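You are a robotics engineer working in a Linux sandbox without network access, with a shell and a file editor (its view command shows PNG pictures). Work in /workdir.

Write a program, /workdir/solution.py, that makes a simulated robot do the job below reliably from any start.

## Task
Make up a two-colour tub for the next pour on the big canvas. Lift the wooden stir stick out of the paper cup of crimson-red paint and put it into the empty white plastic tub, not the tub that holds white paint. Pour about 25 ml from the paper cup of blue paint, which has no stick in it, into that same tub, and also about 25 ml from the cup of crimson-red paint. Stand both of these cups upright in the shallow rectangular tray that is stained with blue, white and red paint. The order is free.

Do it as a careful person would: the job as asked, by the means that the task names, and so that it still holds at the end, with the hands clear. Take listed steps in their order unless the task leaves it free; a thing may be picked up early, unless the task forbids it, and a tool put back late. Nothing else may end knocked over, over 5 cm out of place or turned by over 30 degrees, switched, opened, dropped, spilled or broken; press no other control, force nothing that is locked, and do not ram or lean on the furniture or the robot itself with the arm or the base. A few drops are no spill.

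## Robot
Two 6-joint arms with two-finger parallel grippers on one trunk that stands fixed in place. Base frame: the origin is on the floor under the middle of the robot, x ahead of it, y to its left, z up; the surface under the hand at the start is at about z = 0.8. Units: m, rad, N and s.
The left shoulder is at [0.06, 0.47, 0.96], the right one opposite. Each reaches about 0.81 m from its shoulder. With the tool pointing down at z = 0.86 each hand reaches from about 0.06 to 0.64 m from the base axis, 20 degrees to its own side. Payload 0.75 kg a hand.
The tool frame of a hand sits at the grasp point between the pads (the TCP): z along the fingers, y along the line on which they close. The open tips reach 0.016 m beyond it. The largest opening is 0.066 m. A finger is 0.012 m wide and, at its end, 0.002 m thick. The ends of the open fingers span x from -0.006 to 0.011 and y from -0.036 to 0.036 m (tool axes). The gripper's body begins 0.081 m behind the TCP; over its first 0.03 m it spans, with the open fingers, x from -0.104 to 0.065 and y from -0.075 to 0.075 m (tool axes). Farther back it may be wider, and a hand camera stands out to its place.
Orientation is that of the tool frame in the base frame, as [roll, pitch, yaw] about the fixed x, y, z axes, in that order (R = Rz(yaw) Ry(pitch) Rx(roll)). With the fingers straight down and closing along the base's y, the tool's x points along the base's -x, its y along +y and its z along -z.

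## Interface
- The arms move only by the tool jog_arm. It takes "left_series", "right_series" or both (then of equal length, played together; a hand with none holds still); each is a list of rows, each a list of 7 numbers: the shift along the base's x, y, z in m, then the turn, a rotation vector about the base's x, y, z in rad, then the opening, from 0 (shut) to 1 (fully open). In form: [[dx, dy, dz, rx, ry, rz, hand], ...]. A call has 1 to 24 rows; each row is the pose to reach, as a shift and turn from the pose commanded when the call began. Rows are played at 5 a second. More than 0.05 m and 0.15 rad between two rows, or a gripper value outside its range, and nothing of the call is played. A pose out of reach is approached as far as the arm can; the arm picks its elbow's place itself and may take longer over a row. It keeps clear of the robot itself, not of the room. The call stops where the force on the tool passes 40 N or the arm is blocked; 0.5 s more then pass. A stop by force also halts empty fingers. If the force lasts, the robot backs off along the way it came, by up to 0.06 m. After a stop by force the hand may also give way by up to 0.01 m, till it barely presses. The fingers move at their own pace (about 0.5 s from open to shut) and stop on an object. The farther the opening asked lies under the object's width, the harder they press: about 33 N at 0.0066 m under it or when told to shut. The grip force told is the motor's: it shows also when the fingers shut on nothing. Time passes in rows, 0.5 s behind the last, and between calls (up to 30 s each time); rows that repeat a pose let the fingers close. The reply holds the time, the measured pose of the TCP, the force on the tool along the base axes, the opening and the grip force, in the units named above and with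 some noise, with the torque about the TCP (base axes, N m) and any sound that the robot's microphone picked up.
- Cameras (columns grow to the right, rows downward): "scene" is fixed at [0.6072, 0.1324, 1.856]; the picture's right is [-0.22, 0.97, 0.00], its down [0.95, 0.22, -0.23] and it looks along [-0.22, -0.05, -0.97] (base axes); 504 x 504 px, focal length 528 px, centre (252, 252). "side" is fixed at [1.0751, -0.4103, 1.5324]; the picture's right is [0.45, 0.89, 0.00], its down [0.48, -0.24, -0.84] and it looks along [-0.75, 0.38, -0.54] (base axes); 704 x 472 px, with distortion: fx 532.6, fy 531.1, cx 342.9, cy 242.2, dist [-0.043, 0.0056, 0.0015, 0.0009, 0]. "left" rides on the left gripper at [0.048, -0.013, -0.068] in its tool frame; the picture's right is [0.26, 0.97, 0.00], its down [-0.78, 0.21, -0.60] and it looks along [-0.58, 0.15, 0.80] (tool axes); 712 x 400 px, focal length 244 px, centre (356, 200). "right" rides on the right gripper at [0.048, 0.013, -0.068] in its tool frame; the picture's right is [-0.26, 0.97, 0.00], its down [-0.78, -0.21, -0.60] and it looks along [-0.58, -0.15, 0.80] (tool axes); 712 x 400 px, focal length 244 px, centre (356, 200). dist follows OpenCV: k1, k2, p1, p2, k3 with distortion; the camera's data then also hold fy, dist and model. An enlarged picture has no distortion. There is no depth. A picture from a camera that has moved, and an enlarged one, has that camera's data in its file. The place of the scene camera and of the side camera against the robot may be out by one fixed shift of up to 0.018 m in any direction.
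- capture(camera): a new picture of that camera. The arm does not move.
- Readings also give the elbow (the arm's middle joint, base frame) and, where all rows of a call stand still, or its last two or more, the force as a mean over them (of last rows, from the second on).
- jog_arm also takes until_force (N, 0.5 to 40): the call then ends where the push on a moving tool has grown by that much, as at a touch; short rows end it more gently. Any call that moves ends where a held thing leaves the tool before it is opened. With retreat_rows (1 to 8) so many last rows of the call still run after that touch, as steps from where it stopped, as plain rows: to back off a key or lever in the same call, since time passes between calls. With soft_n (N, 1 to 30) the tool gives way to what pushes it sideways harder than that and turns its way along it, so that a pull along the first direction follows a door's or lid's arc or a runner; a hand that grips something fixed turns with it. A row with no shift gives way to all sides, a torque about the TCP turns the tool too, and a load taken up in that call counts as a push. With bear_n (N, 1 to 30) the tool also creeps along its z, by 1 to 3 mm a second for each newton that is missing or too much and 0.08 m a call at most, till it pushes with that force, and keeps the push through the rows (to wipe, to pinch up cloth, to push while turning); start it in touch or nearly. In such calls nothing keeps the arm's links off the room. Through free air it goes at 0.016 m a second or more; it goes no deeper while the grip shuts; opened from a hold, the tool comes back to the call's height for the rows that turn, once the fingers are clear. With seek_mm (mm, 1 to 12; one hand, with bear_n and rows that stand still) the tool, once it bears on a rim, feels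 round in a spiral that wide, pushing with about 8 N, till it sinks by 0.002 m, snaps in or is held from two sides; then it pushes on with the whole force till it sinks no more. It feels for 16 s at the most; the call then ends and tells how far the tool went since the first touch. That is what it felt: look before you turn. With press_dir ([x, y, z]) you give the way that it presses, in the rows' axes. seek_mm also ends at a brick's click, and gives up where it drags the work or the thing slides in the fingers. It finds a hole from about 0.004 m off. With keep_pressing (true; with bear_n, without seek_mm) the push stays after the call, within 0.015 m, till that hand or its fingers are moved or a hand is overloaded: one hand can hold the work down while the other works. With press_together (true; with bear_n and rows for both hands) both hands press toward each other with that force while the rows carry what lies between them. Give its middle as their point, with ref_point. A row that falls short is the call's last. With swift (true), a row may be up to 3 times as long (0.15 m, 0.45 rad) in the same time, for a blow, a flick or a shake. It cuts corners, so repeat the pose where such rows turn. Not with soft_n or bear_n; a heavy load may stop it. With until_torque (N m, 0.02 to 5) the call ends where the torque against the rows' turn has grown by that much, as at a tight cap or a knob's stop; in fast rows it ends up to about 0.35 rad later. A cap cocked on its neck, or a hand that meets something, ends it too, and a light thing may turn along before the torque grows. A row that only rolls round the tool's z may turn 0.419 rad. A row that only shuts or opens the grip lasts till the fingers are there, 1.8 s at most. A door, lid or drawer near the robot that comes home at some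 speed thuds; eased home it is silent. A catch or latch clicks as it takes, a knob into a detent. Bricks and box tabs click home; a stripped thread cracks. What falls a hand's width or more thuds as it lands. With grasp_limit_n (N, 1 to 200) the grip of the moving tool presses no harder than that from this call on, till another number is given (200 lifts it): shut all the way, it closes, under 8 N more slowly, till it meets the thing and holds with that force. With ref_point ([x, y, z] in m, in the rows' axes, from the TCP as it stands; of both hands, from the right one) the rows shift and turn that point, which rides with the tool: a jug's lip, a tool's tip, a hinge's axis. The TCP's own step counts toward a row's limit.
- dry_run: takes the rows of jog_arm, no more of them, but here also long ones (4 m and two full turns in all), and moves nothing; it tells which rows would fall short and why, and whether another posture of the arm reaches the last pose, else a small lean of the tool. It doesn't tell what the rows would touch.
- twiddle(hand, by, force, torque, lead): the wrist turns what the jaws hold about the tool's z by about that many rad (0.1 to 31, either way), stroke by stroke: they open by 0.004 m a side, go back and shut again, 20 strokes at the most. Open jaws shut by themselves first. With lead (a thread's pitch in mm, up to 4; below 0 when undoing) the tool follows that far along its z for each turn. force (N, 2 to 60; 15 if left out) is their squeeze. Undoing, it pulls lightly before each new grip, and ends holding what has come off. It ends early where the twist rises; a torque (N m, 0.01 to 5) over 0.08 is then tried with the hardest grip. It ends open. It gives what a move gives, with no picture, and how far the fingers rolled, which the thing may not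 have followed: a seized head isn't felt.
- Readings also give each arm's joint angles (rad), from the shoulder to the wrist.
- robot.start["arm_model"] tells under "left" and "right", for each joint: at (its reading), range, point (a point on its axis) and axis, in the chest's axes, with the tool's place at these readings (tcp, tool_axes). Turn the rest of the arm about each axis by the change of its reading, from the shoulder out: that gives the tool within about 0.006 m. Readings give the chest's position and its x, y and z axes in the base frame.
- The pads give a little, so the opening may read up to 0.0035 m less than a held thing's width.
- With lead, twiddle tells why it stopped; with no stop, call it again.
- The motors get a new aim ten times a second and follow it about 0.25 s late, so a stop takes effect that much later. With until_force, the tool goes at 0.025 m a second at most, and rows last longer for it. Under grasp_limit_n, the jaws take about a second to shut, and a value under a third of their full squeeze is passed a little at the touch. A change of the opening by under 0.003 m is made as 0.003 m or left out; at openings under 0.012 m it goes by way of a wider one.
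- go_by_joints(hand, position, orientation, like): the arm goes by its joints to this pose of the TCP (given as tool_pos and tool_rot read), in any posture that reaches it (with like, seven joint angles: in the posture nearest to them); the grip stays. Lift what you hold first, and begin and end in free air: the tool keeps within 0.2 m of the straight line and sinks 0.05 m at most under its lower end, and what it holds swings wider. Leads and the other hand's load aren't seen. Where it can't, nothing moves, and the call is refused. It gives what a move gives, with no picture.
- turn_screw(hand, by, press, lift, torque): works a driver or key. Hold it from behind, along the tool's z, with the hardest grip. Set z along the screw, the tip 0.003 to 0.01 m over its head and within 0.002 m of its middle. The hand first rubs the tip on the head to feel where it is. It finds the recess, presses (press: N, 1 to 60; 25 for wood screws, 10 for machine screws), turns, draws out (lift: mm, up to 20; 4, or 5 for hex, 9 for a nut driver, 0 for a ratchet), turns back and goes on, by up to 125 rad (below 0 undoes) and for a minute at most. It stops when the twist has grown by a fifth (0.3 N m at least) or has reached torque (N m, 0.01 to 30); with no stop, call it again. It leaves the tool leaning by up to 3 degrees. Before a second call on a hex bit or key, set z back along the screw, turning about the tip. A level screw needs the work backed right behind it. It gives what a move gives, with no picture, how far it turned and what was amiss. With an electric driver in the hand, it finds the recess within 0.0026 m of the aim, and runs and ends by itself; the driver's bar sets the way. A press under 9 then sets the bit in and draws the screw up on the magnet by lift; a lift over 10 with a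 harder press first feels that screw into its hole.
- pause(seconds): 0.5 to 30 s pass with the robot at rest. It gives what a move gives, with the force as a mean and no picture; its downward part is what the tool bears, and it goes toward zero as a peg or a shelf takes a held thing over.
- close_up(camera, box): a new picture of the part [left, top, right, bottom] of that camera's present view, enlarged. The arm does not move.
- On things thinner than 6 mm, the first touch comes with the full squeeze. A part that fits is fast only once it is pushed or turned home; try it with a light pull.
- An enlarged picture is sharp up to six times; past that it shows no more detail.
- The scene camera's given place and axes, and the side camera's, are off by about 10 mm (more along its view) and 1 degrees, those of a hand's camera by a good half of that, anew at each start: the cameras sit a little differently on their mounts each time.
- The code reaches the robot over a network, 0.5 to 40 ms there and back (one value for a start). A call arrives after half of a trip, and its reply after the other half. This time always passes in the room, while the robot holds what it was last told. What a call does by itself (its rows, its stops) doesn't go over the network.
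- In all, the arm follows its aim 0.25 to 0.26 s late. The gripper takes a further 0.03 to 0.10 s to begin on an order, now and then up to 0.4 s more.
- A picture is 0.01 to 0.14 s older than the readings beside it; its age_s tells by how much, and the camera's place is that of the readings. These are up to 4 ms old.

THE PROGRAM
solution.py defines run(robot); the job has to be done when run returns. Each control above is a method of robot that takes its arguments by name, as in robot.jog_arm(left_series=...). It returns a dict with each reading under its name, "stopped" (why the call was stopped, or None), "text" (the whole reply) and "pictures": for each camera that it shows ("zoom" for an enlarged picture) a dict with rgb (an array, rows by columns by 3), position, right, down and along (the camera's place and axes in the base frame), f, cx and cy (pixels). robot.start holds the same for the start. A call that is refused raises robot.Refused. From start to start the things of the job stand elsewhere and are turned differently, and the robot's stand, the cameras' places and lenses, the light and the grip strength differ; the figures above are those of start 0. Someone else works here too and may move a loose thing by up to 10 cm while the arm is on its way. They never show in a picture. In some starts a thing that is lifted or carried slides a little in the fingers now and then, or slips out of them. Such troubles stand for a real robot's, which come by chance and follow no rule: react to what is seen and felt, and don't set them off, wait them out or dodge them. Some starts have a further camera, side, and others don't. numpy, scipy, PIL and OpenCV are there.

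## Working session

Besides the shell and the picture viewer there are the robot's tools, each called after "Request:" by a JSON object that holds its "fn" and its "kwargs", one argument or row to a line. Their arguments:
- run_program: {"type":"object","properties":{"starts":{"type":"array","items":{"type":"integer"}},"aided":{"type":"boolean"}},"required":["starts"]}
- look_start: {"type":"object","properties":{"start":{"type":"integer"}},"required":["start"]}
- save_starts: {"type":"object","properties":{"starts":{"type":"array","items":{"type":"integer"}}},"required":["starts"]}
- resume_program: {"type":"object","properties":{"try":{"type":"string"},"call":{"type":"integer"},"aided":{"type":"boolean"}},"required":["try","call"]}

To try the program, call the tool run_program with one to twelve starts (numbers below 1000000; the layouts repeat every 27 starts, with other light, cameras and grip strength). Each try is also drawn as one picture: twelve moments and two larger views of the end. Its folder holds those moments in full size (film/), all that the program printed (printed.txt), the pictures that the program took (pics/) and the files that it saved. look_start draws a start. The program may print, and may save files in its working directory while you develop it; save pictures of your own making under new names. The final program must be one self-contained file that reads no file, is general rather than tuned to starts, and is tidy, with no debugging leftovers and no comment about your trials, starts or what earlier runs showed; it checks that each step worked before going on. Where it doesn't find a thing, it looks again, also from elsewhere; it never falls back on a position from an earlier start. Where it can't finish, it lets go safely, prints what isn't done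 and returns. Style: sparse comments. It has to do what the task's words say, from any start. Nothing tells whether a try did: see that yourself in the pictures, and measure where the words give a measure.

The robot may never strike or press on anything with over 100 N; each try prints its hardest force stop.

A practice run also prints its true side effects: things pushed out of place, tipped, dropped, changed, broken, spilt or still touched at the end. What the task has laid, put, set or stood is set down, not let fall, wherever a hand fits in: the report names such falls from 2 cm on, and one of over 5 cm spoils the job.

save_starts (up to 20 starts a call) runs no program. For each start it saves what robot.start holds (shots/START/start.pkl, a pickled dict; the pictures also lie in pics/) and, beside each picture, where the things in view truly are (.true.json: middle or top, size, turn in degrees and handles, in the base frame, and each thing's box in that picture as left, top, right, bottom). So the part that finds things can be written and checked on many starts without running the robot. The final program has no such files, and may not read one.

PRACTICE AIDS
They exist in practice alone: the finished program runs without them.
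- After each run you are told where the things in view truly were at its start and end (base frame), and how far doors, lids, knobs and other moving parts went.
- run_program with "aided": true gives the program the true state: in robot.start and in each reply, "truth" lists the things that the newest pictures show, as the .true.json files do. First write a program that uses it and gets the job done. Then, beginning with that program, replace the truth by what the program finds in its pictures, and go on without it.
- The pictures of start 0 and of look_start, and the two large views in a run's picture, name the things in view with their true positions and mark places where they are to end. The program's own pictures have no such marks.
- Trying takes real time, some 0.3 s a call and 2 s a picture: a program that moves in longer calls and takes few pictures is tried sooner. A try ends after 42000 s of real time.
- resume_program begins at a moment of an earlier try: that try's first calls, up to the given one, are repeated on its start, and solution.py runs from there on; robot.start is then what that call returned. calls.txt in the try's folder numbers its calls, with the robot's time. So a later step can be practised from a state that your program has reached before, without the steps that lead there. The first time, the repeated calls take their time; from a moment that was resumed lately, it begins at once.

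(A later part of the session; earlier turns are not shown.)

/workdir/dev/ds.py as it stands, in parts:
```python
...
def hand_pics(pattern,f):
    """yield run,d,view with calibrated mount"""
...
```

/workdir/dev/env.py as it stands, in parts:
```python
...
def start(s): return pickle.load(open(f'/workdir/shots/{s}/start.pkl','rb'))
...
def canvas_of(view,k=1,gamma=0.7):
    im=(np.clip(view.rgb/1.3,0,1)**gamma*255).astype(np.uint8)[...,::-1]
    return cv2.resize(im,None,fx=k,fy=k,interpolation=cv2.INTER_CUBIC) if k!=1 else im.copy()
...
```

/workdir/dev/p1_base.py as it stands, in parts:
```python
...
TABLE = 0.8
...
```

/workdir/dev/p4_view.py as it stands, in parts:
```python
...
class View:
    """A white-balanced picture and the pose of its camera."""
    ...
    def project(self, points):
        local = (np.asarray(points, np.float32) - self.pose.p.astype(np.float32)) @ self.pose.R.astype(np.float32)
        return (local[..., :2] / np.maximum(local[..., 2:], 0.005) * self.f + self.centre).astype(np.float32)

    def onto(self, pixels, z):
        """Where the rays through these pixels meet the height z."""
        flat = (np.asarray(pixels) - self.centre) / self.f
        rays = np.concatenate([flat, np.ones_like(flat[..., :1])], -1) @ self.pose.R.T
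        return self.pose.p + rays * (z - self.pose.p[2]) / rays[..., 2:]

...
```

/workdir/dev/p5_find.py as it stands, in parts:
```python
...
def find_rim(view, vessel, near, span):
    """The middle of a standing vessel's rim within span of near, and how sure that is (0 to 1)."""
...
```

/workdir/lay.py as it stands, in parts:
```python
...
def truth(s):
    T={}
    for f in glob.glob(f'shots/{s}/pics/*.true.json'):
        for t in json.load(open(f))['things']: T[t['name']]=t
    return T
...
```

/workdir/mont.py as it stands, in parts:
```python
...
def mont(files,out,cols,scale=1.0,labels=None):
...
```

```bash
cd /workdir; cat dev/p5_find.py dev/e5.py dev/env.py dev/ds.py dev/data.py lay.py
```

```text
# ---------------------------------------------------------------- finding things

@dataclass
class Vessel:
    name: str
    radius: float
    height: float
    bead: float
    content: str


RED = Vessel("crimson cup", CUP_RIM, CUP_HEIGHT, 0.0017, "red")
BLUE = Vessel("blue cup", CUP_RIM, CUP_HEIGHT, 0.0017, "blue")
TUB = Vessel("empty tub", TUB_RIM, TUB_HEIGHT, 0.001, "shade")
DISC = np.vstack([circle(n) * r for n, r in ((4, 0.2), (8, 0.5), (12, 0.75))])


def bead_score(view, vessel, rims_of, guess, blur=0.8):
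    """Scores rims by both edges of their bead, which is brighter than the wall inside it."""
    light = np.sqrt(view.smooth(blur).mean(2))
    rim = rims_of(guess[None])[0]
    shown = view.at(view.clear, rim[None])[0] > 0.9
    half = np.array([view.scale(point) for point in rim[shown]])[:, None] * vessel.bead / 2

    def score(guesses):
        pixels = view.project(rims_of(guesses))
        out, pixels = normals(pixels)[:, shown], pixels[:, shown]
        outer, inner = (lookup(light, pixels + out * (edge + blur)) - lookup(light, pixels + out * (edge - blur))
                        for edge in (half, -half))
        return (np.sqrt(np.abs(outer) + 0.002) + np.sqrt(np.maximum(inner, 0) + 0.002)).mean(1)

    return score


def find_rim(view, vessel, near, span):
    """The middle of a standing vessel's rim within span of near, and how sure that is (0 to 1)."""
    scale = view.scale(near)
    blur = max(1.0, 0.0012 * scale)
    edges, content = view.edges(blur, 0.012), view.colour(vessel.content)
    ring = circle(40)[::-1] * (vessel.radius - vessel.bead / 2)
    distance = norm(near - view.pose.p)

    def middles(guesses):
        flat = near + guesses * [1, 1, 0]
        return (flat + (flat - view.pose.p) * guesses[:, 2:] / distance)[:, None]

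    def likeness(guesses):
        middle = middles(guesses)
        pixels = view.project(middle + ring)
        shown = np.maximum(lookup(view.clear, pixels).mean(1), 0.6)
        disc = view.project(middle + DISC * vessel.radius)
        inside = lookup(content, disc).mean(1) / np.maximum(lookup(view.clear, disc).mean(1), 0.5)
        white = 1 - lookup(content, pixels).mean(1) / shown
        return traced(edges, pixels).mean(1) / shown * ramp(inside, -0.01, 0.15) * ramp(white, 0.4, 0.75)

    cell = blur / scale * 1.2
    depth = 0.02 if distance < 0.5 else 0.04
    count = np.prod(np.broadcast_to(span, 2) * 2 / cell) * max(1, depth * vessel.radius / distance / cell)
    guess, sure = search(likeness, np.zeros(3), [*np.broadcast_to(span, 2), depth], int(min(count, 90000)) + 2000)
    if sure > 0.3:
        fine = circle(120)[::-1] * (vessel.radius - vessel.bead / 2)
        score = bead_score(view, vessel, lambda guesses: middles(guesses) + fine, guess)
        guess, _ = search(score, guess, [2 * cell, 2 * cell, 0.1 * distance], 1000)
    return middles(guess[None])[0, 0], sure


def find_held(view, cup, hold):
    """The hold that the picture shows; the view is in the tool frame and hold is the expected one."""
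    expected = hold.inv()
    pinch = at_height(hold.p, 0)

    def changes(guesses):
        R = Rotation.from_rotvec(guesses[:, 3:] @ np.eye(3)[:2]).as_matrix()
        return guesses[:, :3] + pinch - R @ pinch, R

    def rims_of(guesses, count=120):
        p, R = changes(guesses)
        return expected.apply(p[:, None] + circle(count)[::-1] * (cup.radius - cup.bead / 2) @ R.transpose(0, 2, 1))

    def strain(guesses):
        return ((guesses / [0.03, 0.006, 0.03, 0.25, 1.2]) ** 2).sum(1)

    edges, paint = view.edges(view.scale(expected.p) * 0.0009, 0.012), view.colour(cup.content)

    def likeness(guesses):
        pixels = view.project(rims_of(guesses, 60))
        shown = np.maximum(lookup(view.clear, pixels).mean(1), 0.45)
        return (traced(edges, pixels) - lookup(paint, pixels)).mean(1) / shown - 0.2 * strain(guesses)

    guess, sure = search(likeness, np.zeros(5), [0.016, 0.004, 0.016, 0.15, 0.5], 16000, 12)
    for blur, span in ((1.5, 1.0), (0.8, 0.4)):
        score = bead_score(view, cup, rims_of, guess, blur)
        guess, _ = search(lambda g: score(g) - 0.03 * strain(g), guess,
                          np.array([0.003, 0.002, 0.005, 0.08, 0.12]) * span, 2000, 14)
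    p, R = changes(guess[None])
    return (expected @ Pose(p[0], R[0])).inv(), sure


# ---------------------------------------------------------------- the paint in a cup

INNER_RIM, INNER_FOOT, INNER_DEPTH = 0.034, 0.0245, 0.074
INNER_TAPER = (INNER_RIM - INNER_FOOT) / INNER_DEPTH


def volume(up, level):
    """Millilitres in a cup under the plane up . x = level (cup frame)."""
    depth = (np.arange(300) + 0.5) / 300 * INNER_DEPTH
    radius = INNER_RIM - INNER_TAPER * depth
    cut = np.clip((level + up[2] * depth) / max(norm(up[:2]), 1e-6) / radius, -1, 1)
    area = radius ** 2 * (np.arccos(-cut) + cut * np.sqrt(1 - cut ** 2))
    return float(area.mean() * INNER_DEPTH * 1e6)


def level_for(up, millilitres):
    return brentq(lambda level: volume(up, level) - millilitres, -0.1, 0.05)


def find_paint(view, cup, up, lean):
    """The paint's plane in the held cup (the view is in its frame); it may lean from up by lean."""
    ring = circle(121)[::-1]
    rgb = view.smooth(view.f[0] / 300)
    pale = np.log(rgb[..., 1 if cup.content == "red" else 0] / (rgb.max(2) + 0.02) + 0.25)
    paint = view.colour(cup.content)
    across = np.linalg.svd(up[None])[2][1:]
    pivot = -UP * INNER_DEPTH / 2

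    def planes(guesses):
        ups = up + guesses[:, 1:] @ across
        ups /= np.linalg.norm(ups, axis=1, keepdims=True)
        return ups, guesses[:, 0] + ups @ pivot

    def score(guesses):
        ups, levels = planes(guesses)
        side = ups @ ring.T
        z = (levels[:, None] - INNER_RIM * side) / np.maximum(ups[:, 2:] + INNER_TAPER * side, 0.05)
        pixels = view.project(ring * (INNER_RIM + INNER_TAPER * z)[..., None] + z[..., None] * UP)
        out = normals(pixels) * view.f[0] / 160
        step = np.clip(lookup(pale, pixels + out) - lookup(pale, pixels - out), -0.2, 0.6)
        usable = (z > -INNER_DEPTH) * (z < -0.002) * lookup(view.clear, pixels) * lookup(paint, pixels - 2 * out)
        return (step * usable).mean(1) - 0.004 * (guesses[:, 1:] ** 2).sum(1) / lean ** 2

    guess, sure = search(score, np.zeros(3), [0.025, lean, lean], 3000, 10)
    ups, levels = planes(guess[None])
    return ups[0], float(levels[0]), sure

def proj(p,X):
    d=np.array(X)-p['position']; z=d@p['along']
    return p['cx']+p['f']*(d@p['right'])/z, p['cy']+p['f']*(d@p['down'])/z, z
def run(robot):
    try: job(robot)
    except Trouble as e: print('TROUBLE',e)
    finally: DBG.save(robot)
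def job(robot):
    L,Rt=Arm(robot,'left'),Arm(robot,'right')
    T=DBG.truth
    c=lambda n,z:at_height(T[n]['centre'],z)
    def zoom(tag,X,size):
        p=robot.start['pictures']['scene']; u,v,z=proj(p,X); h=int(size*p['f']/z)
        u=int(np.clip(u,h,504-h)); v=int(np.clip(v,h,504-h))
        DBG.pic(tag,robot.close_up(camera='scene',box=[u-h,v-h,u+h,v+h]))
    def shot(tag,A,**k): DBG.pic(tag,robot.capture(camera=A.hand),A,**k)
    def hzoom(tag,A,**k):
        b=[90,0,390,260] if A.side>0 else [322,0,622,260]
        DBG.pic(tag,robot.close_up(camera=A.hand,box=b),A,**k)
    def look(A,R,target,pix,z):
        pic=robot.start['pictures'][A.hand]; R0=Rotation.from_euler('xyz',robot.start[A.hand+'_tool_rot']).as_matrix()
        o=R@R0.T@(pic['position']-robot.start[A.hand+'_tool_pos'])
        d=R@R0.T@(pic['along']+(pix[0]*A.side*pic['right']+pix[1]*pic['down'])/pic['f'])
        cam=target-d*(target[2]-z-o[2])/d[2]
        return raised(A,Pose(cam-o,R),z)
    def carry(A,goal): A.follow(A.postures(sweep(A,A.pose,goal)))
    L.park(); Rt.park()
    DBG.pic('scene',robot.capture(camera='scene'))
    N=dict(red='magenta paint cup',blue='blue paint cup',tub='used mixing tub',tray='drip tray')
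    for k,z,s in [('red',.88,.09),('blue',.87,.07),('tub',.89,.09),('tray',.81,.13)]: zoom('scene '+k,c(N[k],z),s)
    canvas=Solid(np.array([0.85,T[N['red']]['centre'][1]-0.377]),.908,0,(.2285,.305))
    def solids(*names): return [canvas]+[Solid(c(N[n],0),.908 if n=='tub' else .88,.055 if n=='tub' else .035) for n in names]
    # stick
    def stick_pose():
        k=T['magenta stir stick']; d=rz(np.radians(k['yaw']))@ry(-np.radians(k['tilt']))[:,0]
        top=np.array(k['centre'])+d*0.075
        if np.dot((top-c(N['red'],0))[:2],d[:2])<0: print('flip?')
        return Pose(top-d*0.012,tool_frame(heading(-d),np.radians(k['tilt']),-math.pi/2))
    g=stick_pose()
    L.opening=0.45
    L.swing(L.solve(raised(L,g.shifted(-g.R[:,2]*0.06),1.03))); shot('stick high',L)
    g=stick_pose()
    L.reach(g.shifted(-g.R[:,2]*0.04)); shot('stick near',L)
    g=stick_pose()
    L.reach(g,0.008); shot('stick at',L); DBG.held='magenta stir stick'
    L.grip(0,15,5); shot('stick shut',L); DBG.log('stick width',L.width)
    L.glide(raised(L,g,1.05),0.012); shot('stick up',L); DBG.log('stick',L.width,T['magenta stir stick'])
    tub=c(N['tub'],.908); az=bearing(L,tub)
    R=tool_frame(az,np.radians(64),-math.pi/2)
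    L.swing(L.solve(look(L,R,tub,(0,-100),1.06))); shot('stick tub look',L)
    tub=c(N['tub'],.908)
    foot=at_height(tub,.806)+rz(az)[:,0]*0.02
    put=Pose(foot-R[:,2]*0.138,R)
    L.reach(put.shifted(UP*0.13)); shot('stick tub above',L)
    L.reach(put,0.008); shot('stick tub at',L); DBG.log('stick',T['magenta stir stick'])
    L.grip(0.3); L.glide(put.shifted(-R[:,2]*0.05),0.01); shot('stick left',L); DBG.log('stick',T['magenta stir stick'])
    L.glide(raised(L,L.pose,1.02)); shot('stick done',L)
    def pick(A,name,hold,az):
        A.opening=PINCH_OPENING
        g=Pose(c(N[name],.878),rz(az))@hold
        A.swing(A.solve(raised(A,g.shifted(-g.R[:,2]*0.09),1.0))); shot(name+' high',A)
        g=Pose(c(N[name],.878),rz(az))@hold
        A.reach(g.shifted(-g.R[:,2]*0.045),0.01); shot(name+' near',A)
        g=Pose(c(N[name],.878),rz(az))@hold
        A.reach(g,0.008); shot(name+' at',A); DBG.held=N[name]
        A.grip(0,20,6); hzoom(name+' shut',A); DBG.log(name,'shut',A.width,T[N[name]])
        A.glide(g.shifted(UP*0.04),0.008); A.glide(raised(A,g,CARRY_HEIGHT),0.012)
        hzoom(name+' upz',A); DBG.log(name,'up',A.width,T[N[name]])
    def put(A,name,hold,az,rim):
        g=Pose(rim,rz(az))@hold
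        carry(A,raised(A,g,CARRY_HEIGHT)); shot(name+' put high',A)
        A.reach(g.shifted(UP*0.04),0.012)
        A.reach(g,0.006); shot(name+' put at',A); DBG.log(name,'down',T[N[name]])
        A.grip(PINCH_OPENING); A.glide(g.shifted(-g.R[:,2]*0.045),0.008); shot(name+' left',A); A.glide(raised(A,A.pose,CARRY_HEIGHT)); shot(name+' done',A); DBG.held=None
    for i,name in enumerate(['red','blue']):
        ob=solids('tub','blue' if name=='red' else 'red')
        def plan(A): return best((plan_stand(A,pinch_hold(A,p),c(N[name],.878),ob)[0]-1.0*abs(p-1.05),p) for p in np.radians([45,50,55,60,66]))
        m,pit=plan(L)
        if m<0.35:
            L.park()
            m,pit=plan(Rt); hold=pinch_hold(Rt,pit)
            pick(Rt,name,hold,plan_stand(Rt,hold,c(N[name],.878),ob)[1])
            spots=[np.array([x,y,.878]) for x in (.36,.4,.44,.48) for y in (-.1,-.06,-.02,.02)]
            trs=Solid(c(N['tray'],0),.9,0,(.095,.0625),np.radians(T[N['tray']]['yaw']))
            _,spot=best((min(plan_stand(Rt,hold,s,ob)[0],plan_stand(L,pinch_hold(L,1.0),s,ob)[0],(clearance(s[None]-UP*.05,ob+[trs])-.04)/.04),s) for s in spots)
            DBG.log('relay',_,spot)
            put(Rt,name,hold,plan_stand(Rt,hold,spot,ob)[1],spot); Rt.park()
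            m,pit=plan(L)
        hold=pinch_hold(L,pit); DBG.log(name,'pitch',np.degrees(pit),m)
        pick(L,name,hold,plan_stand(L,hold,c(N[name],.878),ob)[1])
        tub=c(N['tub'],.908); az=plan_pour(L,hold,tub,ob)[1]
        P=lambda t:pour_pose(L,hold,tub,az,np.radians(t))
        carry(L,look(L,P(0).R,tub,(100,-95),1.04)); shot(name+' tub look',L)
        tub=c(N['tub'],.908)
        carry(L,P(0)); t0=0
        def tilt(t,rate=3):
            nonlocal t0
            L.follow(L.postures([P(t0+(t-t0)*s) for s in eased(abs(t-t0)/rate)])); t0=t
        for t in [25,35,42,47,52,56,60]:
            tilt(t); L.wait(1.5)
            if t in (35,47): shot(f'{name} tiltfull {t}',L)
            if t==35: DBG.pic('scene pour '+name,robot.capture(camera='scene'))
            hzoom(f'{name} tilt {t}',L)
        for w in (3,8): L.wait(w); hzoom(f'{name} hold {w}',L)
        tilt(47)
        for w in (3,10): L.wait(w); hzoom(f'{name} back {w}',L)
        tilt(0); hzoom(f'{name} upright',L); DBG.log(name,'width',L.width,T[N[name]])
        tray=c(N['tray'],.88); ax=rz(np.radians(T[N['tray']]['yaw']))[:,0]
        slots=sorted([tray+ax*.043,tray-ax*.043],key=lambda p:-norm(p-L.kin.shoulder))
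        carry(L,look(L,(rz(bearing(L,tray)-0.6)@hold.R),at_height(tray,.81),(90,-100),CARRY_HEIGHT)); shot(name+' tray look',L)
        tray=c(N['tray'],.88); ax=rz(np.radians(T[N['tray']]['yaw']))[:,0]
        slots=sorted([tray+ax*.043,tray-ax*.043],key=lambda p:-norm(p-L.kin.shoulder))
        slot=slots[0] if i==0 else max(slots,key=lambda s:norm(s-c(N['red'],.88)))
        ob=solids('tub','blue' if name=='red' else 'red')
        put(L,name,hold,plan_stand(L,hold,slot,ob)[1],slot)
        L.park()
        DBG.pic('scene after '+name,robot.capture(camera='scene'))
        zoom('after '+name,c(N[name],.87),.06); zoom('tub after '+name,c(N['tub'],.86),.09)
import sys,pickle,glob,time; sys.path+=['/workdir','/workdir/dev']
from lay import truth
from mont import mont
from data import load,show
class DBG:
    reply=staticmethod(lambda *a,**k:None)
    log=staticmethod(lambda *a,**k:None)
    pic=staticmethod(lambda *a,**k:None)
import os
for f in sorted(glob.glob('/workdir/dev/p[1-9]_*.py')): exec(compile(open(f).read(),f,'exec'))
np.set_printoptions(suppress=True,precision=2,linewidth=220)
def start(s): return pickle.load(open(f'/workdir/shots/{s}/start.pkl','rb'))
def toolpose(st,h): return Pose(np.array(st[h+'_tool_pos']),Rotation.from_euler('xyz',st[h+'_tool_rot']).as_matrix())
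def canvas_of(view,k=1,gamma=0.7):
    im=(np.clip(view.rgb/1.3,0,1)**gamma*255).astype(np.uint8)[...,::-1]
    return cv2.resize(im,None,fx=k,fy=k,interpolation=cv2.INTER_CUBIC) if k!=1 else im.copy()
def draw(im,px,col=(0,255,0),k=1,dots=False):
    px=(np.asarray(px)+0.5)*k-0.5
    if dots:
        for p in px.reshape(-1,2): cv2.circle(im,tuple((np.clip(p,-3000,3000)*16).astype(int).tolist()),16,col,-1,cv2.LINE_AA,4)
    else: cv2.polylines(im,[(np.clip(px,-3000,3000)*16).astype(np.int32)],False,col,1,cv2.LINE_AA,4)
from env import *
def hand_pics(pattern,f):
    """yield run,d,view with calibrated mount"""
    for r in sorted(sum([glob.glob(p) for p in pattern.split()],[])):
        if not os.path.exists(r+'/data.pkl'): continue
        D=load(r); st=D['start']; M={}
        for d in D['pics']:
            if not f(d['tag']): continue
            if 'hand' not in d: yield r,d,View(d['pic']); continue
            h=d['hand']
            if h not in M: M[h]=find_mount(st['pictures'][h],toolpose(st,h),st[h+'_gripper_width'])[0]
            d['mount']=M[h]; d['tool']=Pose(d['p'],d['R'])
            yield r,d,hand_view(d['pic'],d['tool'],M[h],d['width'])
RUNS='runs/009_* runs/010_*'
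import pickle,cv2,numpy as np,glob,sys
sys.path.append('/workdir')
from mont import mont
def load(path):
    D=pickle.load(open(path+'/data.pkl','rb'))
    for d in D['pics']: d['pic']['rgb']=cv2.imdecode(np.frombuffer(d['pic']['rgb'],np.uint8),1)
    return D
def show(D,f,out,cols,scale,gamma=1.0):
    S=[d for d in D['pics'] if f(d['tag'])]
    mont([(255*(d['pic']['rgb'][...,::-1]/255.)**gamma).astype(np.uint8) for d in S],out,cols,scale,[d['tag'] for d in S])
import json,glob,pickle
def truth(s):
    T={}
    for f in glob.glob(f'shots/{s}/pics/*.true.json'):
        for t in json.load(open(f))['things']: T[t['name']]=t
    return T
if __name__=='__main__':
  for s in range(40):
    T=truth(s)
    st=pickle.load(open(f'shots/{s}/start.pkl','rb'))
    f=lambda n:'%.3f %.3f'%tuple(T[n]['centre'][:2]) if n in T else '-'
    k=T['magenta stir stick']
    print(s, 'S' if 'side' in st['pictures'] else '-', 'tub',f('used mixing tub'),'blue',f('blue paint cup'),'red',f('magenta paint cup'),'tray',f('drip tray'),T['drip tray']['yaw'],'stk',k['yaw'],k['tilt'],k['foot_top_z'],'wh',f('white paint tub'),'ab',f('airbrush'),'up',f('upturned paper cup'), T['used mixing tub']['foot_top_z'], st['left_tool_pos'][:2], st['right_tool_pos'][:2])
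```

View /workdir/start0/pics/000_scene.png

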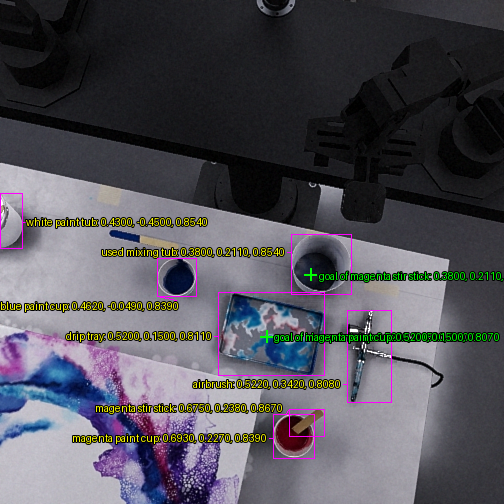

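View /workdir/start0/pics/000_side.png

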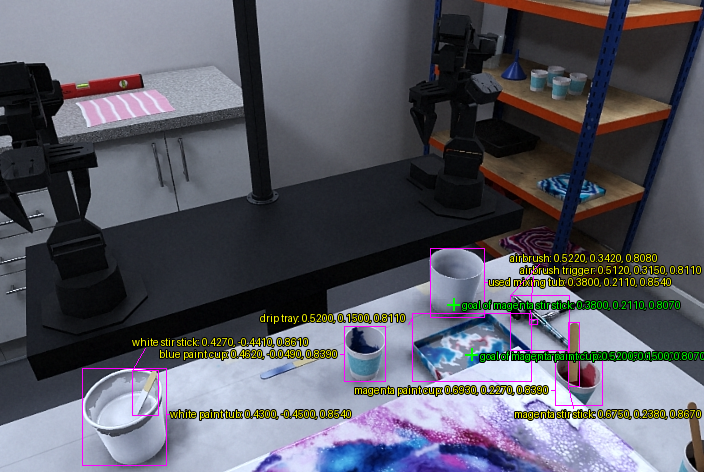

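```bash
cd /workdir; python lay.py | head -28 | cut -c1-200; cat mont.py; python -c "
from lay import truth
for k,v in truth(0).items(): print(k,{a:b for a,b in v.items() if a not in ('name','box')})"
```

```text
0 S tub 0.380 0.211 blue 0.462 -0.049 red 0.693 0.227 tray 0.520 0.150 90.0 stk 148.0 55 [0.805, 0.928] wh 0.430 -0.450 ab 0.522 0.342 up - [0.8, 0.908] [0.289, 0.2057] [0.3006, -0.47]
1 S tub 0.363 0.124 blue 0.397 -0.014 red 0.693 0.227 tray 0.520 0.150 90.0 stk 148.0 55 [0.805, 0.928] wh - ab 0.522 0.342 up - [0.8, 0.908] [0.3123, 0.2794] [0.2858, -0.0499]
2 S tub 0.377 0.092 blue 0.484 -0.109 red 0.693 0.227 tray 0.520 0.150 90.0 stk 148.0 55 [0.805, 0.928] wh 0.430 -0.450 ab - up - [0.8, 0.908] [0.2688, 0.7708] [0.3009, -0.47]
3 S tub 0.341 0.050 blue 0.516 -0.021 red 0.693 0.227 tray 0.520 0.150 90.0 stk 148.0 55 [0.805, 0.928] wh - ab 0.522 0.342 up 0.654 0.122 [0.8, 0.908] [0.3325, 0.2544] [0.2808, -0.0735]
4 S tub 0.357 0.206 blue 0.516 -0.118 red 0.693 0.227 tray 0.520 0.150 90.0 stk 148.0 55 [0.805, 0.928] wh - ab 0.522 0.342 up 0.654 0.122 [0.8, 0.908] [0.3352, 0.2504] [0.2866, -0.0477]
5 S tub 0.349 0.062 blue 0.536 -0.097 red 0.693 0.177 tray 0.520 0.100 90.0 stk 148.0 55 [0.805, 0.928] wh - ab 0.522 0.292 up - [0.8, 0.908] [0.3359, 0.2506] [0.2738, -0.0954]
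6 S tub 0.345 0.098 blue 0.547 -0.147 red 0.693 0.227 tray 0.520 0.150 90.0 stk 148.0 55 [0.805, 0.928] wh - ab - up - [0.8, 0.908] [0.2705, 0.7684] [0.2875, -0.0386]
7 S tub 0.341 0.171 blue 0.377 -0.016 red 0.693 0.227 tray 0.520 0.150 90.0 stk 148.0 55 [0.805, 0.928] wh 0.430 -0.450 ab 0.522 0.342 up 0.654 0.122 [0.8, 0.908] [0.3291, 0.2592] [0.3006, -0.47]
8 S tub 0.349 0.147 blue 0.454 -0.044 red 0.693 0.227 tray 0.520 0.150 90.0 stk 148.0 55 [0.805, 0.928] wh 0.430 -0.450 ab 0.522 0.342 up 0.654 0.122 [0.8, 0.908] [0.3283, 0.2598] [0.3003, -0.4699]
9 S tub 0.364 0.182 blue 0.476 -0.048 red 0.693 0.227 tray 0.524 0.119 87.0 stk 148.0 55 [0.805, 0.928] wh 0.430 -0.450 ab 0.522 0.342 up 0.654 0.122 [0.8, 0.908] [0.332, 0.2554] [0.3009, -0.4704]
10 S tub 0.344 0.172 blue 0.425 -0.004 red 0.693 0.227 tray 0.506 0.154 93.0 stk 148.0 55 [0.805, 0.928] wh 0.430 -0.450 ab 0.522 0.342 up - [0.8, 0.908] [0.3122, 0.2786] [0.3005, -0.4704]
11 S tub 0.347 0.260 blue 0.452 -0.037 red 0.693 0.277 tray 0.516 0.183 83.0 stk 148.0 55 [0.805, 0.928] wh 0.430 -0.400 ab 0.522 0.392 up - [0.8, 0.908] [0.2919, 0.3441] [0.3008, -0.4697]
12 S tub 0.344 0.210 blue 0.380 0.034 red 0.693 0.227 tray 0.520 0.150 90.0 stk 148.0 55 [0.805, 0.928] wh 0.430 -0.450 ab 0.522 0.342 up - [0.8, 0.908] [0.2869, 0.3053] [0.3003, -0.4704]
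13 S tub 0.357 0.134 blue 0.522 -0.017 red 0.693 0.227 tray 0.520 0.150 90.0 stk 148.0 55 [0.805, 0.928] wh 0.430 -0.450 ab 0.522 0.342 up - [0.8, 0.908] [0.2691, 0.2309] [0.3002, -0.4703]
14 S tub 0.339 0.324 blue 0.492 -0.034 red 0.693 0.277 tray 0.472 0.146 -179.0 stk 148.0 55 [0.805, 0.928] wh 0.430 -0.400 ab 0.522 0.392 up - [0.8, 0.908] [0.3061, 0.3503] [0.3006, -0.4704]
15 S tub 0.358 0.173 blue 0.426 -0.002 red 0.693 0.227 tray 0.520 0.150 90.0 stk 148.0 55 [0.805, 0.928] wh 0.430 -0.450 ab 0.522 0.342 up - [0.8, 0.908] [0.312, 0.2798] [0.3006, -0.4701]
16 S tub 0.375 0.256 blue 0.498 0.052 red 0.693 0.277 tray 0.520 0.200 90.0 stk 148.0 55 [0.805, 0.928] wh 0.430 -0.400 ab 0.522 0.392 up - [0.8, 0.908] [0.3498, 0.4365] [0.3005, -0.4705]
17 S tub 0.337 0.086 blue 0.463 -0.092 red 0.693 0.227 tray 0.520 0.150 90.0 stk 148.0 55 [0.805, 0.928] wh - ab 0.522 0.342 up 0.654 0.122 [0.8, 0.908] [0.3573, 0.3097] [0.286, -0.0498]
18 S tub 0.337 0.147 blue 0.514 -0.099 red 0.693 0.227 tray 0.520 0.150 90.0 stk 148.0 55 [0.805, 0.928] wh - ab 0.522 0.342 up 0.654 0.122 [0.8, 0.908] [0.322, 0.2679] [0.2865, -0.0498]
19 S tub 0.361 0.096 blue 0.527 -0.111 red 0.693 0.227 tray 0.520 0.150 90.0 stk 148.0 55 [0.805, 0.928] wh - ab - up - [0.8, 0.908] [0.2128, 0.6915] [0.2792, -0.0789]
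20 S tub 0.341 0.320 blue 0.548 -0.039 red 0.693 0.277 tray 0.504 0.185 -98.0 stk 148.0 55 [0.805, 0.928] wh 0.430 -0.400 ab 0.522 0.392 up - [0.8, 0.908] [0.2921, 0.3382] [0.3007, -0.4706]
21 S tub 0.358 0.125 blue 0.458 -0.088 red 0.693 0.227 tray 0.520 0.150 90.0 stk 148.0 55 [0.805, 0.928] wh - ab 0.522 0.342 up 0.654 0.122 [0.8, 0.908] [0.332, 0.2554] [0.2827, -0.0654]
22 S tub 0.346 0.106 blue 0.540 0.042 red 0.693 0.277 tray 0.520 0.200 90.0 stk 148.0 55 [0.805, 0.928] wh 0.430 -0.400 ab 0.522 0.392 up 0.654 0.172 [0.8, 0.908] [0.374, 0.3307] [0.3007, -0.4703]
23 S tub 0.337 0.137 blue 0.477 -0.112 red 0.693 0.227 tray 0.511 0.174 -94.0 stk 148.0 55 [0.805, 0.928] wh - ab 0.522 0.342 up - [0.8, 0.908] [0.3199, 0.2705] [0.287, -0.0448]
24 S tub 0.371 0.069 blue 0.503 -0.052 red 0.693 0.177 tray 0.521 0.111 93.0 stk 148.0 55 [0.805, 0.928] wh - ab 0.522 0.292 up - [0.8, 0.908] [0.2969, 0.1941] [0.2851, -0.0536]
25 S tub 0.369 0.076 blue 0.465 -0.067 red 0.693 0.227 tray 0.520 0.150 90.0 stk 148.0 55 [0.805, 0.928] wh 0.430 -0.450 ab - up - [0.8, 0.908] [0.2665, 0.7712] [0.3006, -0.4703]
26 S tub 0.357 0.042 blue 0.539 -0.113 red 0.693 0.227 tray 0.516 0.109 82.0 stk 148.0 55 [0.805, 0.928] wh - ab - up - [0.8, 0.908] [0.2812, 0.7611] [0.286, -0.0486]
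27 S tub 0.380 0.211 blue 0.462 -0.049 red 0.693 0.227 tray 0.520 0.150 90.0 stk 148.0 55 [0.805, 0.928] wh 0.430 -0.450 ab 0.522 0.342 up - [0.8, 0.908] [0.2871, 0.2089] [0.3005, -0.4702]
import sys,cv2,numpy as np
def mont(files,out,cols,scale=1.0,labels=None):
    ims=[cv2.imread(f) if isinstance(f,str) else f for f in files]
    ims=[cv2.resize(i,None,fx=scale,fy=scale,interpolation=cv2.INTER_AREA if scale<1 else cv2.INTER_CUBIC) for i in ims]
    h=max(i.shape[0] for i in ims);w=max(i.shape[1] for i in ims)
    rows=(len(ims)+cols-1)//cols
    M=np.zeros((rows*h,cols*w,3),np.uint8)
    for k,i in enumerate(ims):
        i=i.copy()
        if labels: cv2.putText(i,str(labels[k]),(4,16),0,0.55,(0,255,255),1,cv2.LINE_AA)
        M[(k//cols)*h:(k//cols)*h+i.shape[0],(k%cols)*w:(k%cols)*w+i.shape[1]]=i
    cv2.imwrite(out,M)
magenta stir stick {'centre': [0.675, 0.238, 0.867], 'size': [0.15, 0.015, 0.002], 'yaw': 148.0, 'tilt': 55, 'foot_top_z': [0.805, 0.928]}
used mixing tub {'centre': [0.38, 0.211, 0.854], 'size': [0.11, 0.107, 0.108], 'yaw': -11.0, 'tilt': 0, 'foot_top_z': [0.8, 0.908]}
blue paint cup {'centre': [0.462, -0.049, 0.839], 'size': [0.07, 0.069, 0.078], 'yaw': -48.0, 'tilt': 0, 'foot_top_z': [0.8, 0.878]}
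drip tray {'centre': [0.52, 0.15, 0.811], 'size': [0.19, 0.125, 0.022], 'yaw': 90.0, 'tilt': 0, 'foot_top_z': [0.8, 0.822]}
magenta paint cup {'centre': [0.693, 0.227, 0.839], 'size': [0.07, 0.069, 0.078], 'yaw': 90.0, 'tilt': 0, 'foot_top_z': [0.8, 0.878]}
white stir stick {'centre': [0.427, -0.441, 0.861], 'size': [0.15, 0.015, 0.002], 'yaw': 109.0, 'tilt': 49, 'foot_top_z': [0.804, 0.919]}
white paint tub {'centre': [0.43, -0.45, 0.854], 'size': [0.11, 0.107, 0.108], 'yaw': 90.0, 'tilt': 0, 'foot_top_z': [0.8, 0.908]}
airbrush trigger {'centre': [0.512, 0.315, 0.811], 'handles': [[0.512, 0.311, 0.811]], 'moves': 'slides', 'axis': [0.01, 1.0, -0.08], 'now': -0.0, 'shut_open': [0.0, 0.003]}
airbrush {'centre': [0.522, 0.342, 0.808], 'size': [0.182, 0.093, 0.028], 'yaw': 179.0, 'tilt': 5, 'foot_top_z': [0.787, 0.83]}
```

```bash
cd /workdir; cat > dev/t_scene.py <<'E'
from env import *
N={'magenta paint cup':RED,'blue paint cup':BLUE,'used mixing tub':TUB}
for s in range(40):
    st=start(s); T=truth(s); v=View(st['pictures']['scene']); out=[]
    t0=time.time()
    for n,ves in N.items():
        z=TABLE+ves.height
        p,sure=find_rim(v,ves,np.array([0.53,0.05,z]),(0.28,0.42))
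        p=v.onto(v.project(p),z)
        e=(p-T[n]['centre'])[:2]*1000
        out.append('%5.0f %5.0f %.2f'%(*e,sure))
    print(s,' | '.join(out),'%.1fs'%(time.time()-t0))
E
python dev/t_scene.py
```

```text
0    -4     0 0.86 |    -1     2 0.93 |     2    -1 0.88 2.7s
1    -2    -8 0.86 |     3   -17 0.92 |    -2   -17 0.89 2.2s
2   -14    -0 0.89 |    -7     2 0.90 |    -8    -1 0.91 2.2s
3    21     9 0.86 |    28     8 0.84 |    27     7 0.83 2.1s
4    15    -4 0.88 |     8    -1 0.91 |   176    -1 0.53 2.2s
5    -8   -12 0.87 |    -6   -13 0.89 |    -9   -14 0.89 2.0s
6    16    14 0.86 |    18     7 0.90 |    15     9 0.85 1.6s
7   -14   -12 0.83 |   -11   -11 0.86 |    -9   -16 0.85 2.5s
8   -26   -12 0.86 |   -20   -12 0.89 |   -19   -15 0.83 2.0s
9   -18   -13 0.85 |   -24   -10 0.90 |   -17    -8 0.86 2.1s
10     6    -5 0.88 |     0   -12 0.88 |     1    -9 0.86 1.7s
11     5    -3 0.80 |     9    -0 0.88 |    12    -4 0.83 1.5s
12   -12     0 0.85 |    -9    -7 0.90 |    -9    -7 0.88 2.0s
13   -18    -1 0.84 |   -15    -1 0.91 |   -11    -1 0.86 1.9s
14   -12    -2 0.86 |   -13    -7 0.91 |   -13    -4 0.92 2.5s
15    11    22 0.87 |     7    13 0.89 |     7    14 0.88 1.4s
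16     4   -18 0.85 |     3   -17 0.88 |     4   -16 0.92 2.1s
17    -6   -18 0.85 |    -4   -15 0.95 |    -3   -16 0.86 2.3s
18    24    -1 0.89 |    21     4 0.96 |   132  -476 0.60 2.8s
19    -9    27 0.85 |    -2    28 0.92 |    -1    26 0.79 1.3s
20     3     7 0.87 |     3     8 0.89 |     8     7 0.88 1.7s
21    12     5 0.86 |    15     4 0.90 |    18    -1 0.89 2.6s
22   -18    -9 0.83 |   -18    -5 0.89 |   -15    -7 0.88 2.2s
23    21     3 0.87 |    28     5 0.93 |    27    -0 0.88 2.5s
24     3    14 0.86 |     9    11 0.92 |     5     7 0.92 2.7s
25   -16    -9 0.84 |   -15    -6 0.89 |   -11    -8 0.74 1.3s
26     7   -18 0.87 |     4   -20 0.91 |     2   -14 0.92 2.8s
27    21    -6 0.86 |    24    -5 0.92 |    27   -11 0.87 1.3s
28     0    -9 0.85 |     4    -7 0.85 |     8   -10 0.86 1.4s
29     5    11 0.82 |     5     7 0.80 |     2     3 0.87 1.5s
30   -11    16 0.86 |    -7    11 0.81 |   -10     9 0.83 1.3s
31    -9    12 0.82 |    -7    20 0.91 |    -0    14 0.83 1.3s
32     5    14 0.87 |     1    12 0.90 |     5    11 0.88 2.2s
33   -19    15 0.88 |   -15    16 0.93 |   -15    15 0.85 2.1s
34    36   -20 0.85 |    36   -21 0.87 |    39   -22 0.83 1.3s
35   -22     6 0.87 |   -21     3 0.88 |   -20     2 0.86 1.2s
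36     8     6 0.92 |    -1    11 0.91 |     2    13 0.92 2.6s
37   -20   -16 0.85 |   -21   -17 0.91 |   -18   -17 0.86 1.9s
38   -59     1 0.89 |   -59     1 0.90 |   -57     1 0.87 1.4s
39   -23    33 0.87 |   -28    38 0.90 |   -25    40 0.88 1.3s
```

```bash
cd /workdir; cat > /tmp/a.py <<'E'
from ds import *
ims=[]
for r,d,v in hand_pics('runs/009_* runs/010_start3 runs/010_start5',lambda t:t in('scene tray','red tray look','blue tray look')):
    im=canvas_of(v); ims.append(cv2.resize(im,(int(im.shape[1]*330/im.shape[0]),330)))
rows=[np.hstack([cv2.resize(i,(330,330)) if i.shape[1]<400 else i for i in ims[k:k+3]]) for k in range(0,len(ims)-2,3)]
mont(rows,'m1.png',1)
E
PYTHONPATH=dev python /tmp/a.py
```

```text
Traceback (most recent call last):
  File "/tmp/a.py", line 1, in <module>
    from ds import *
  File "/workdir/dev/ds.py", line 1, in <module>
    from env import *
  File "/workdir/dev/env.py", line 3, in <module>
    from mont import mont
  File "/workdir/mont.py", line 1, in <module>
    import sys,cv2,numpy as np
ModuleNotFoundError: No module named 'cv2'
```

View /workdir/m1.png

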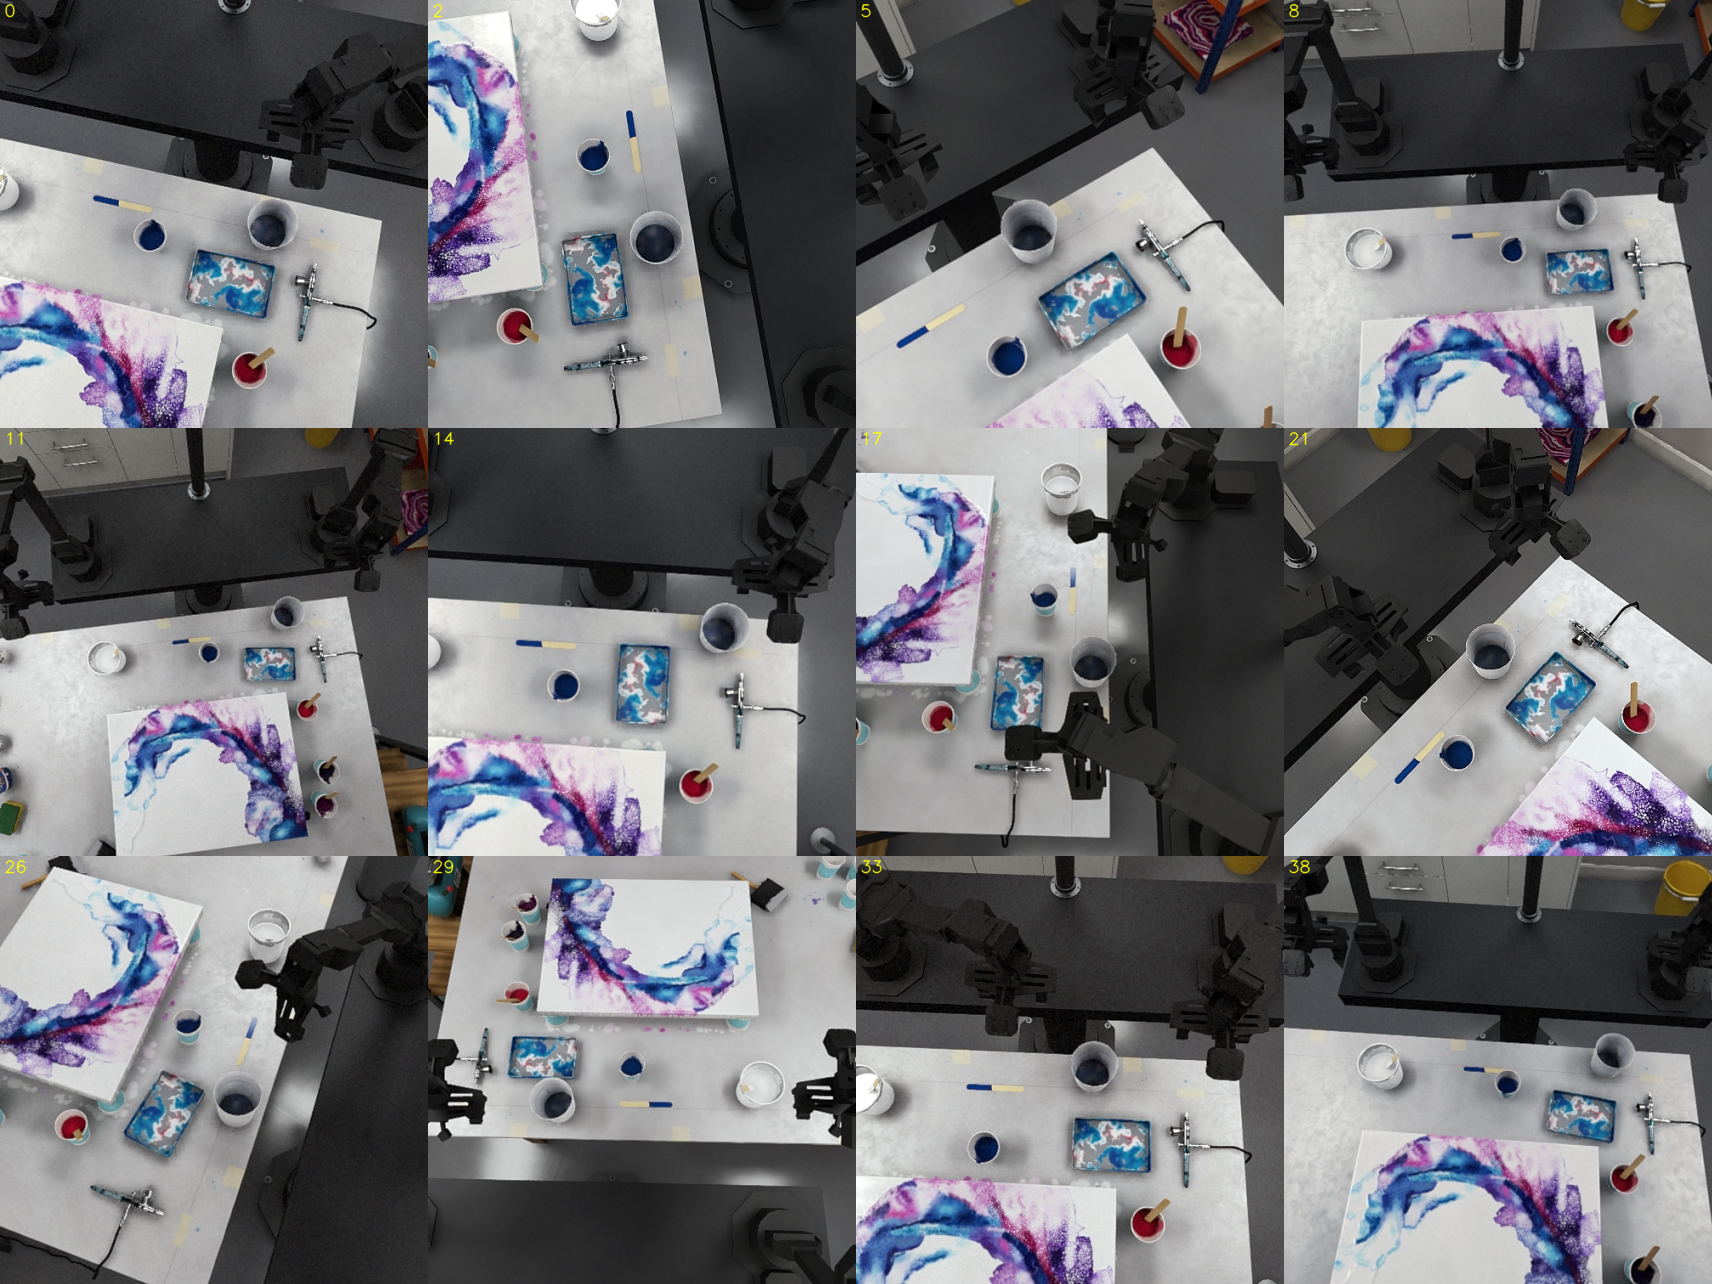

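```bash
cd /workdir; cp /tmp/a.py dev/a.py; python dev/a.py
```

```text
(no output)
```

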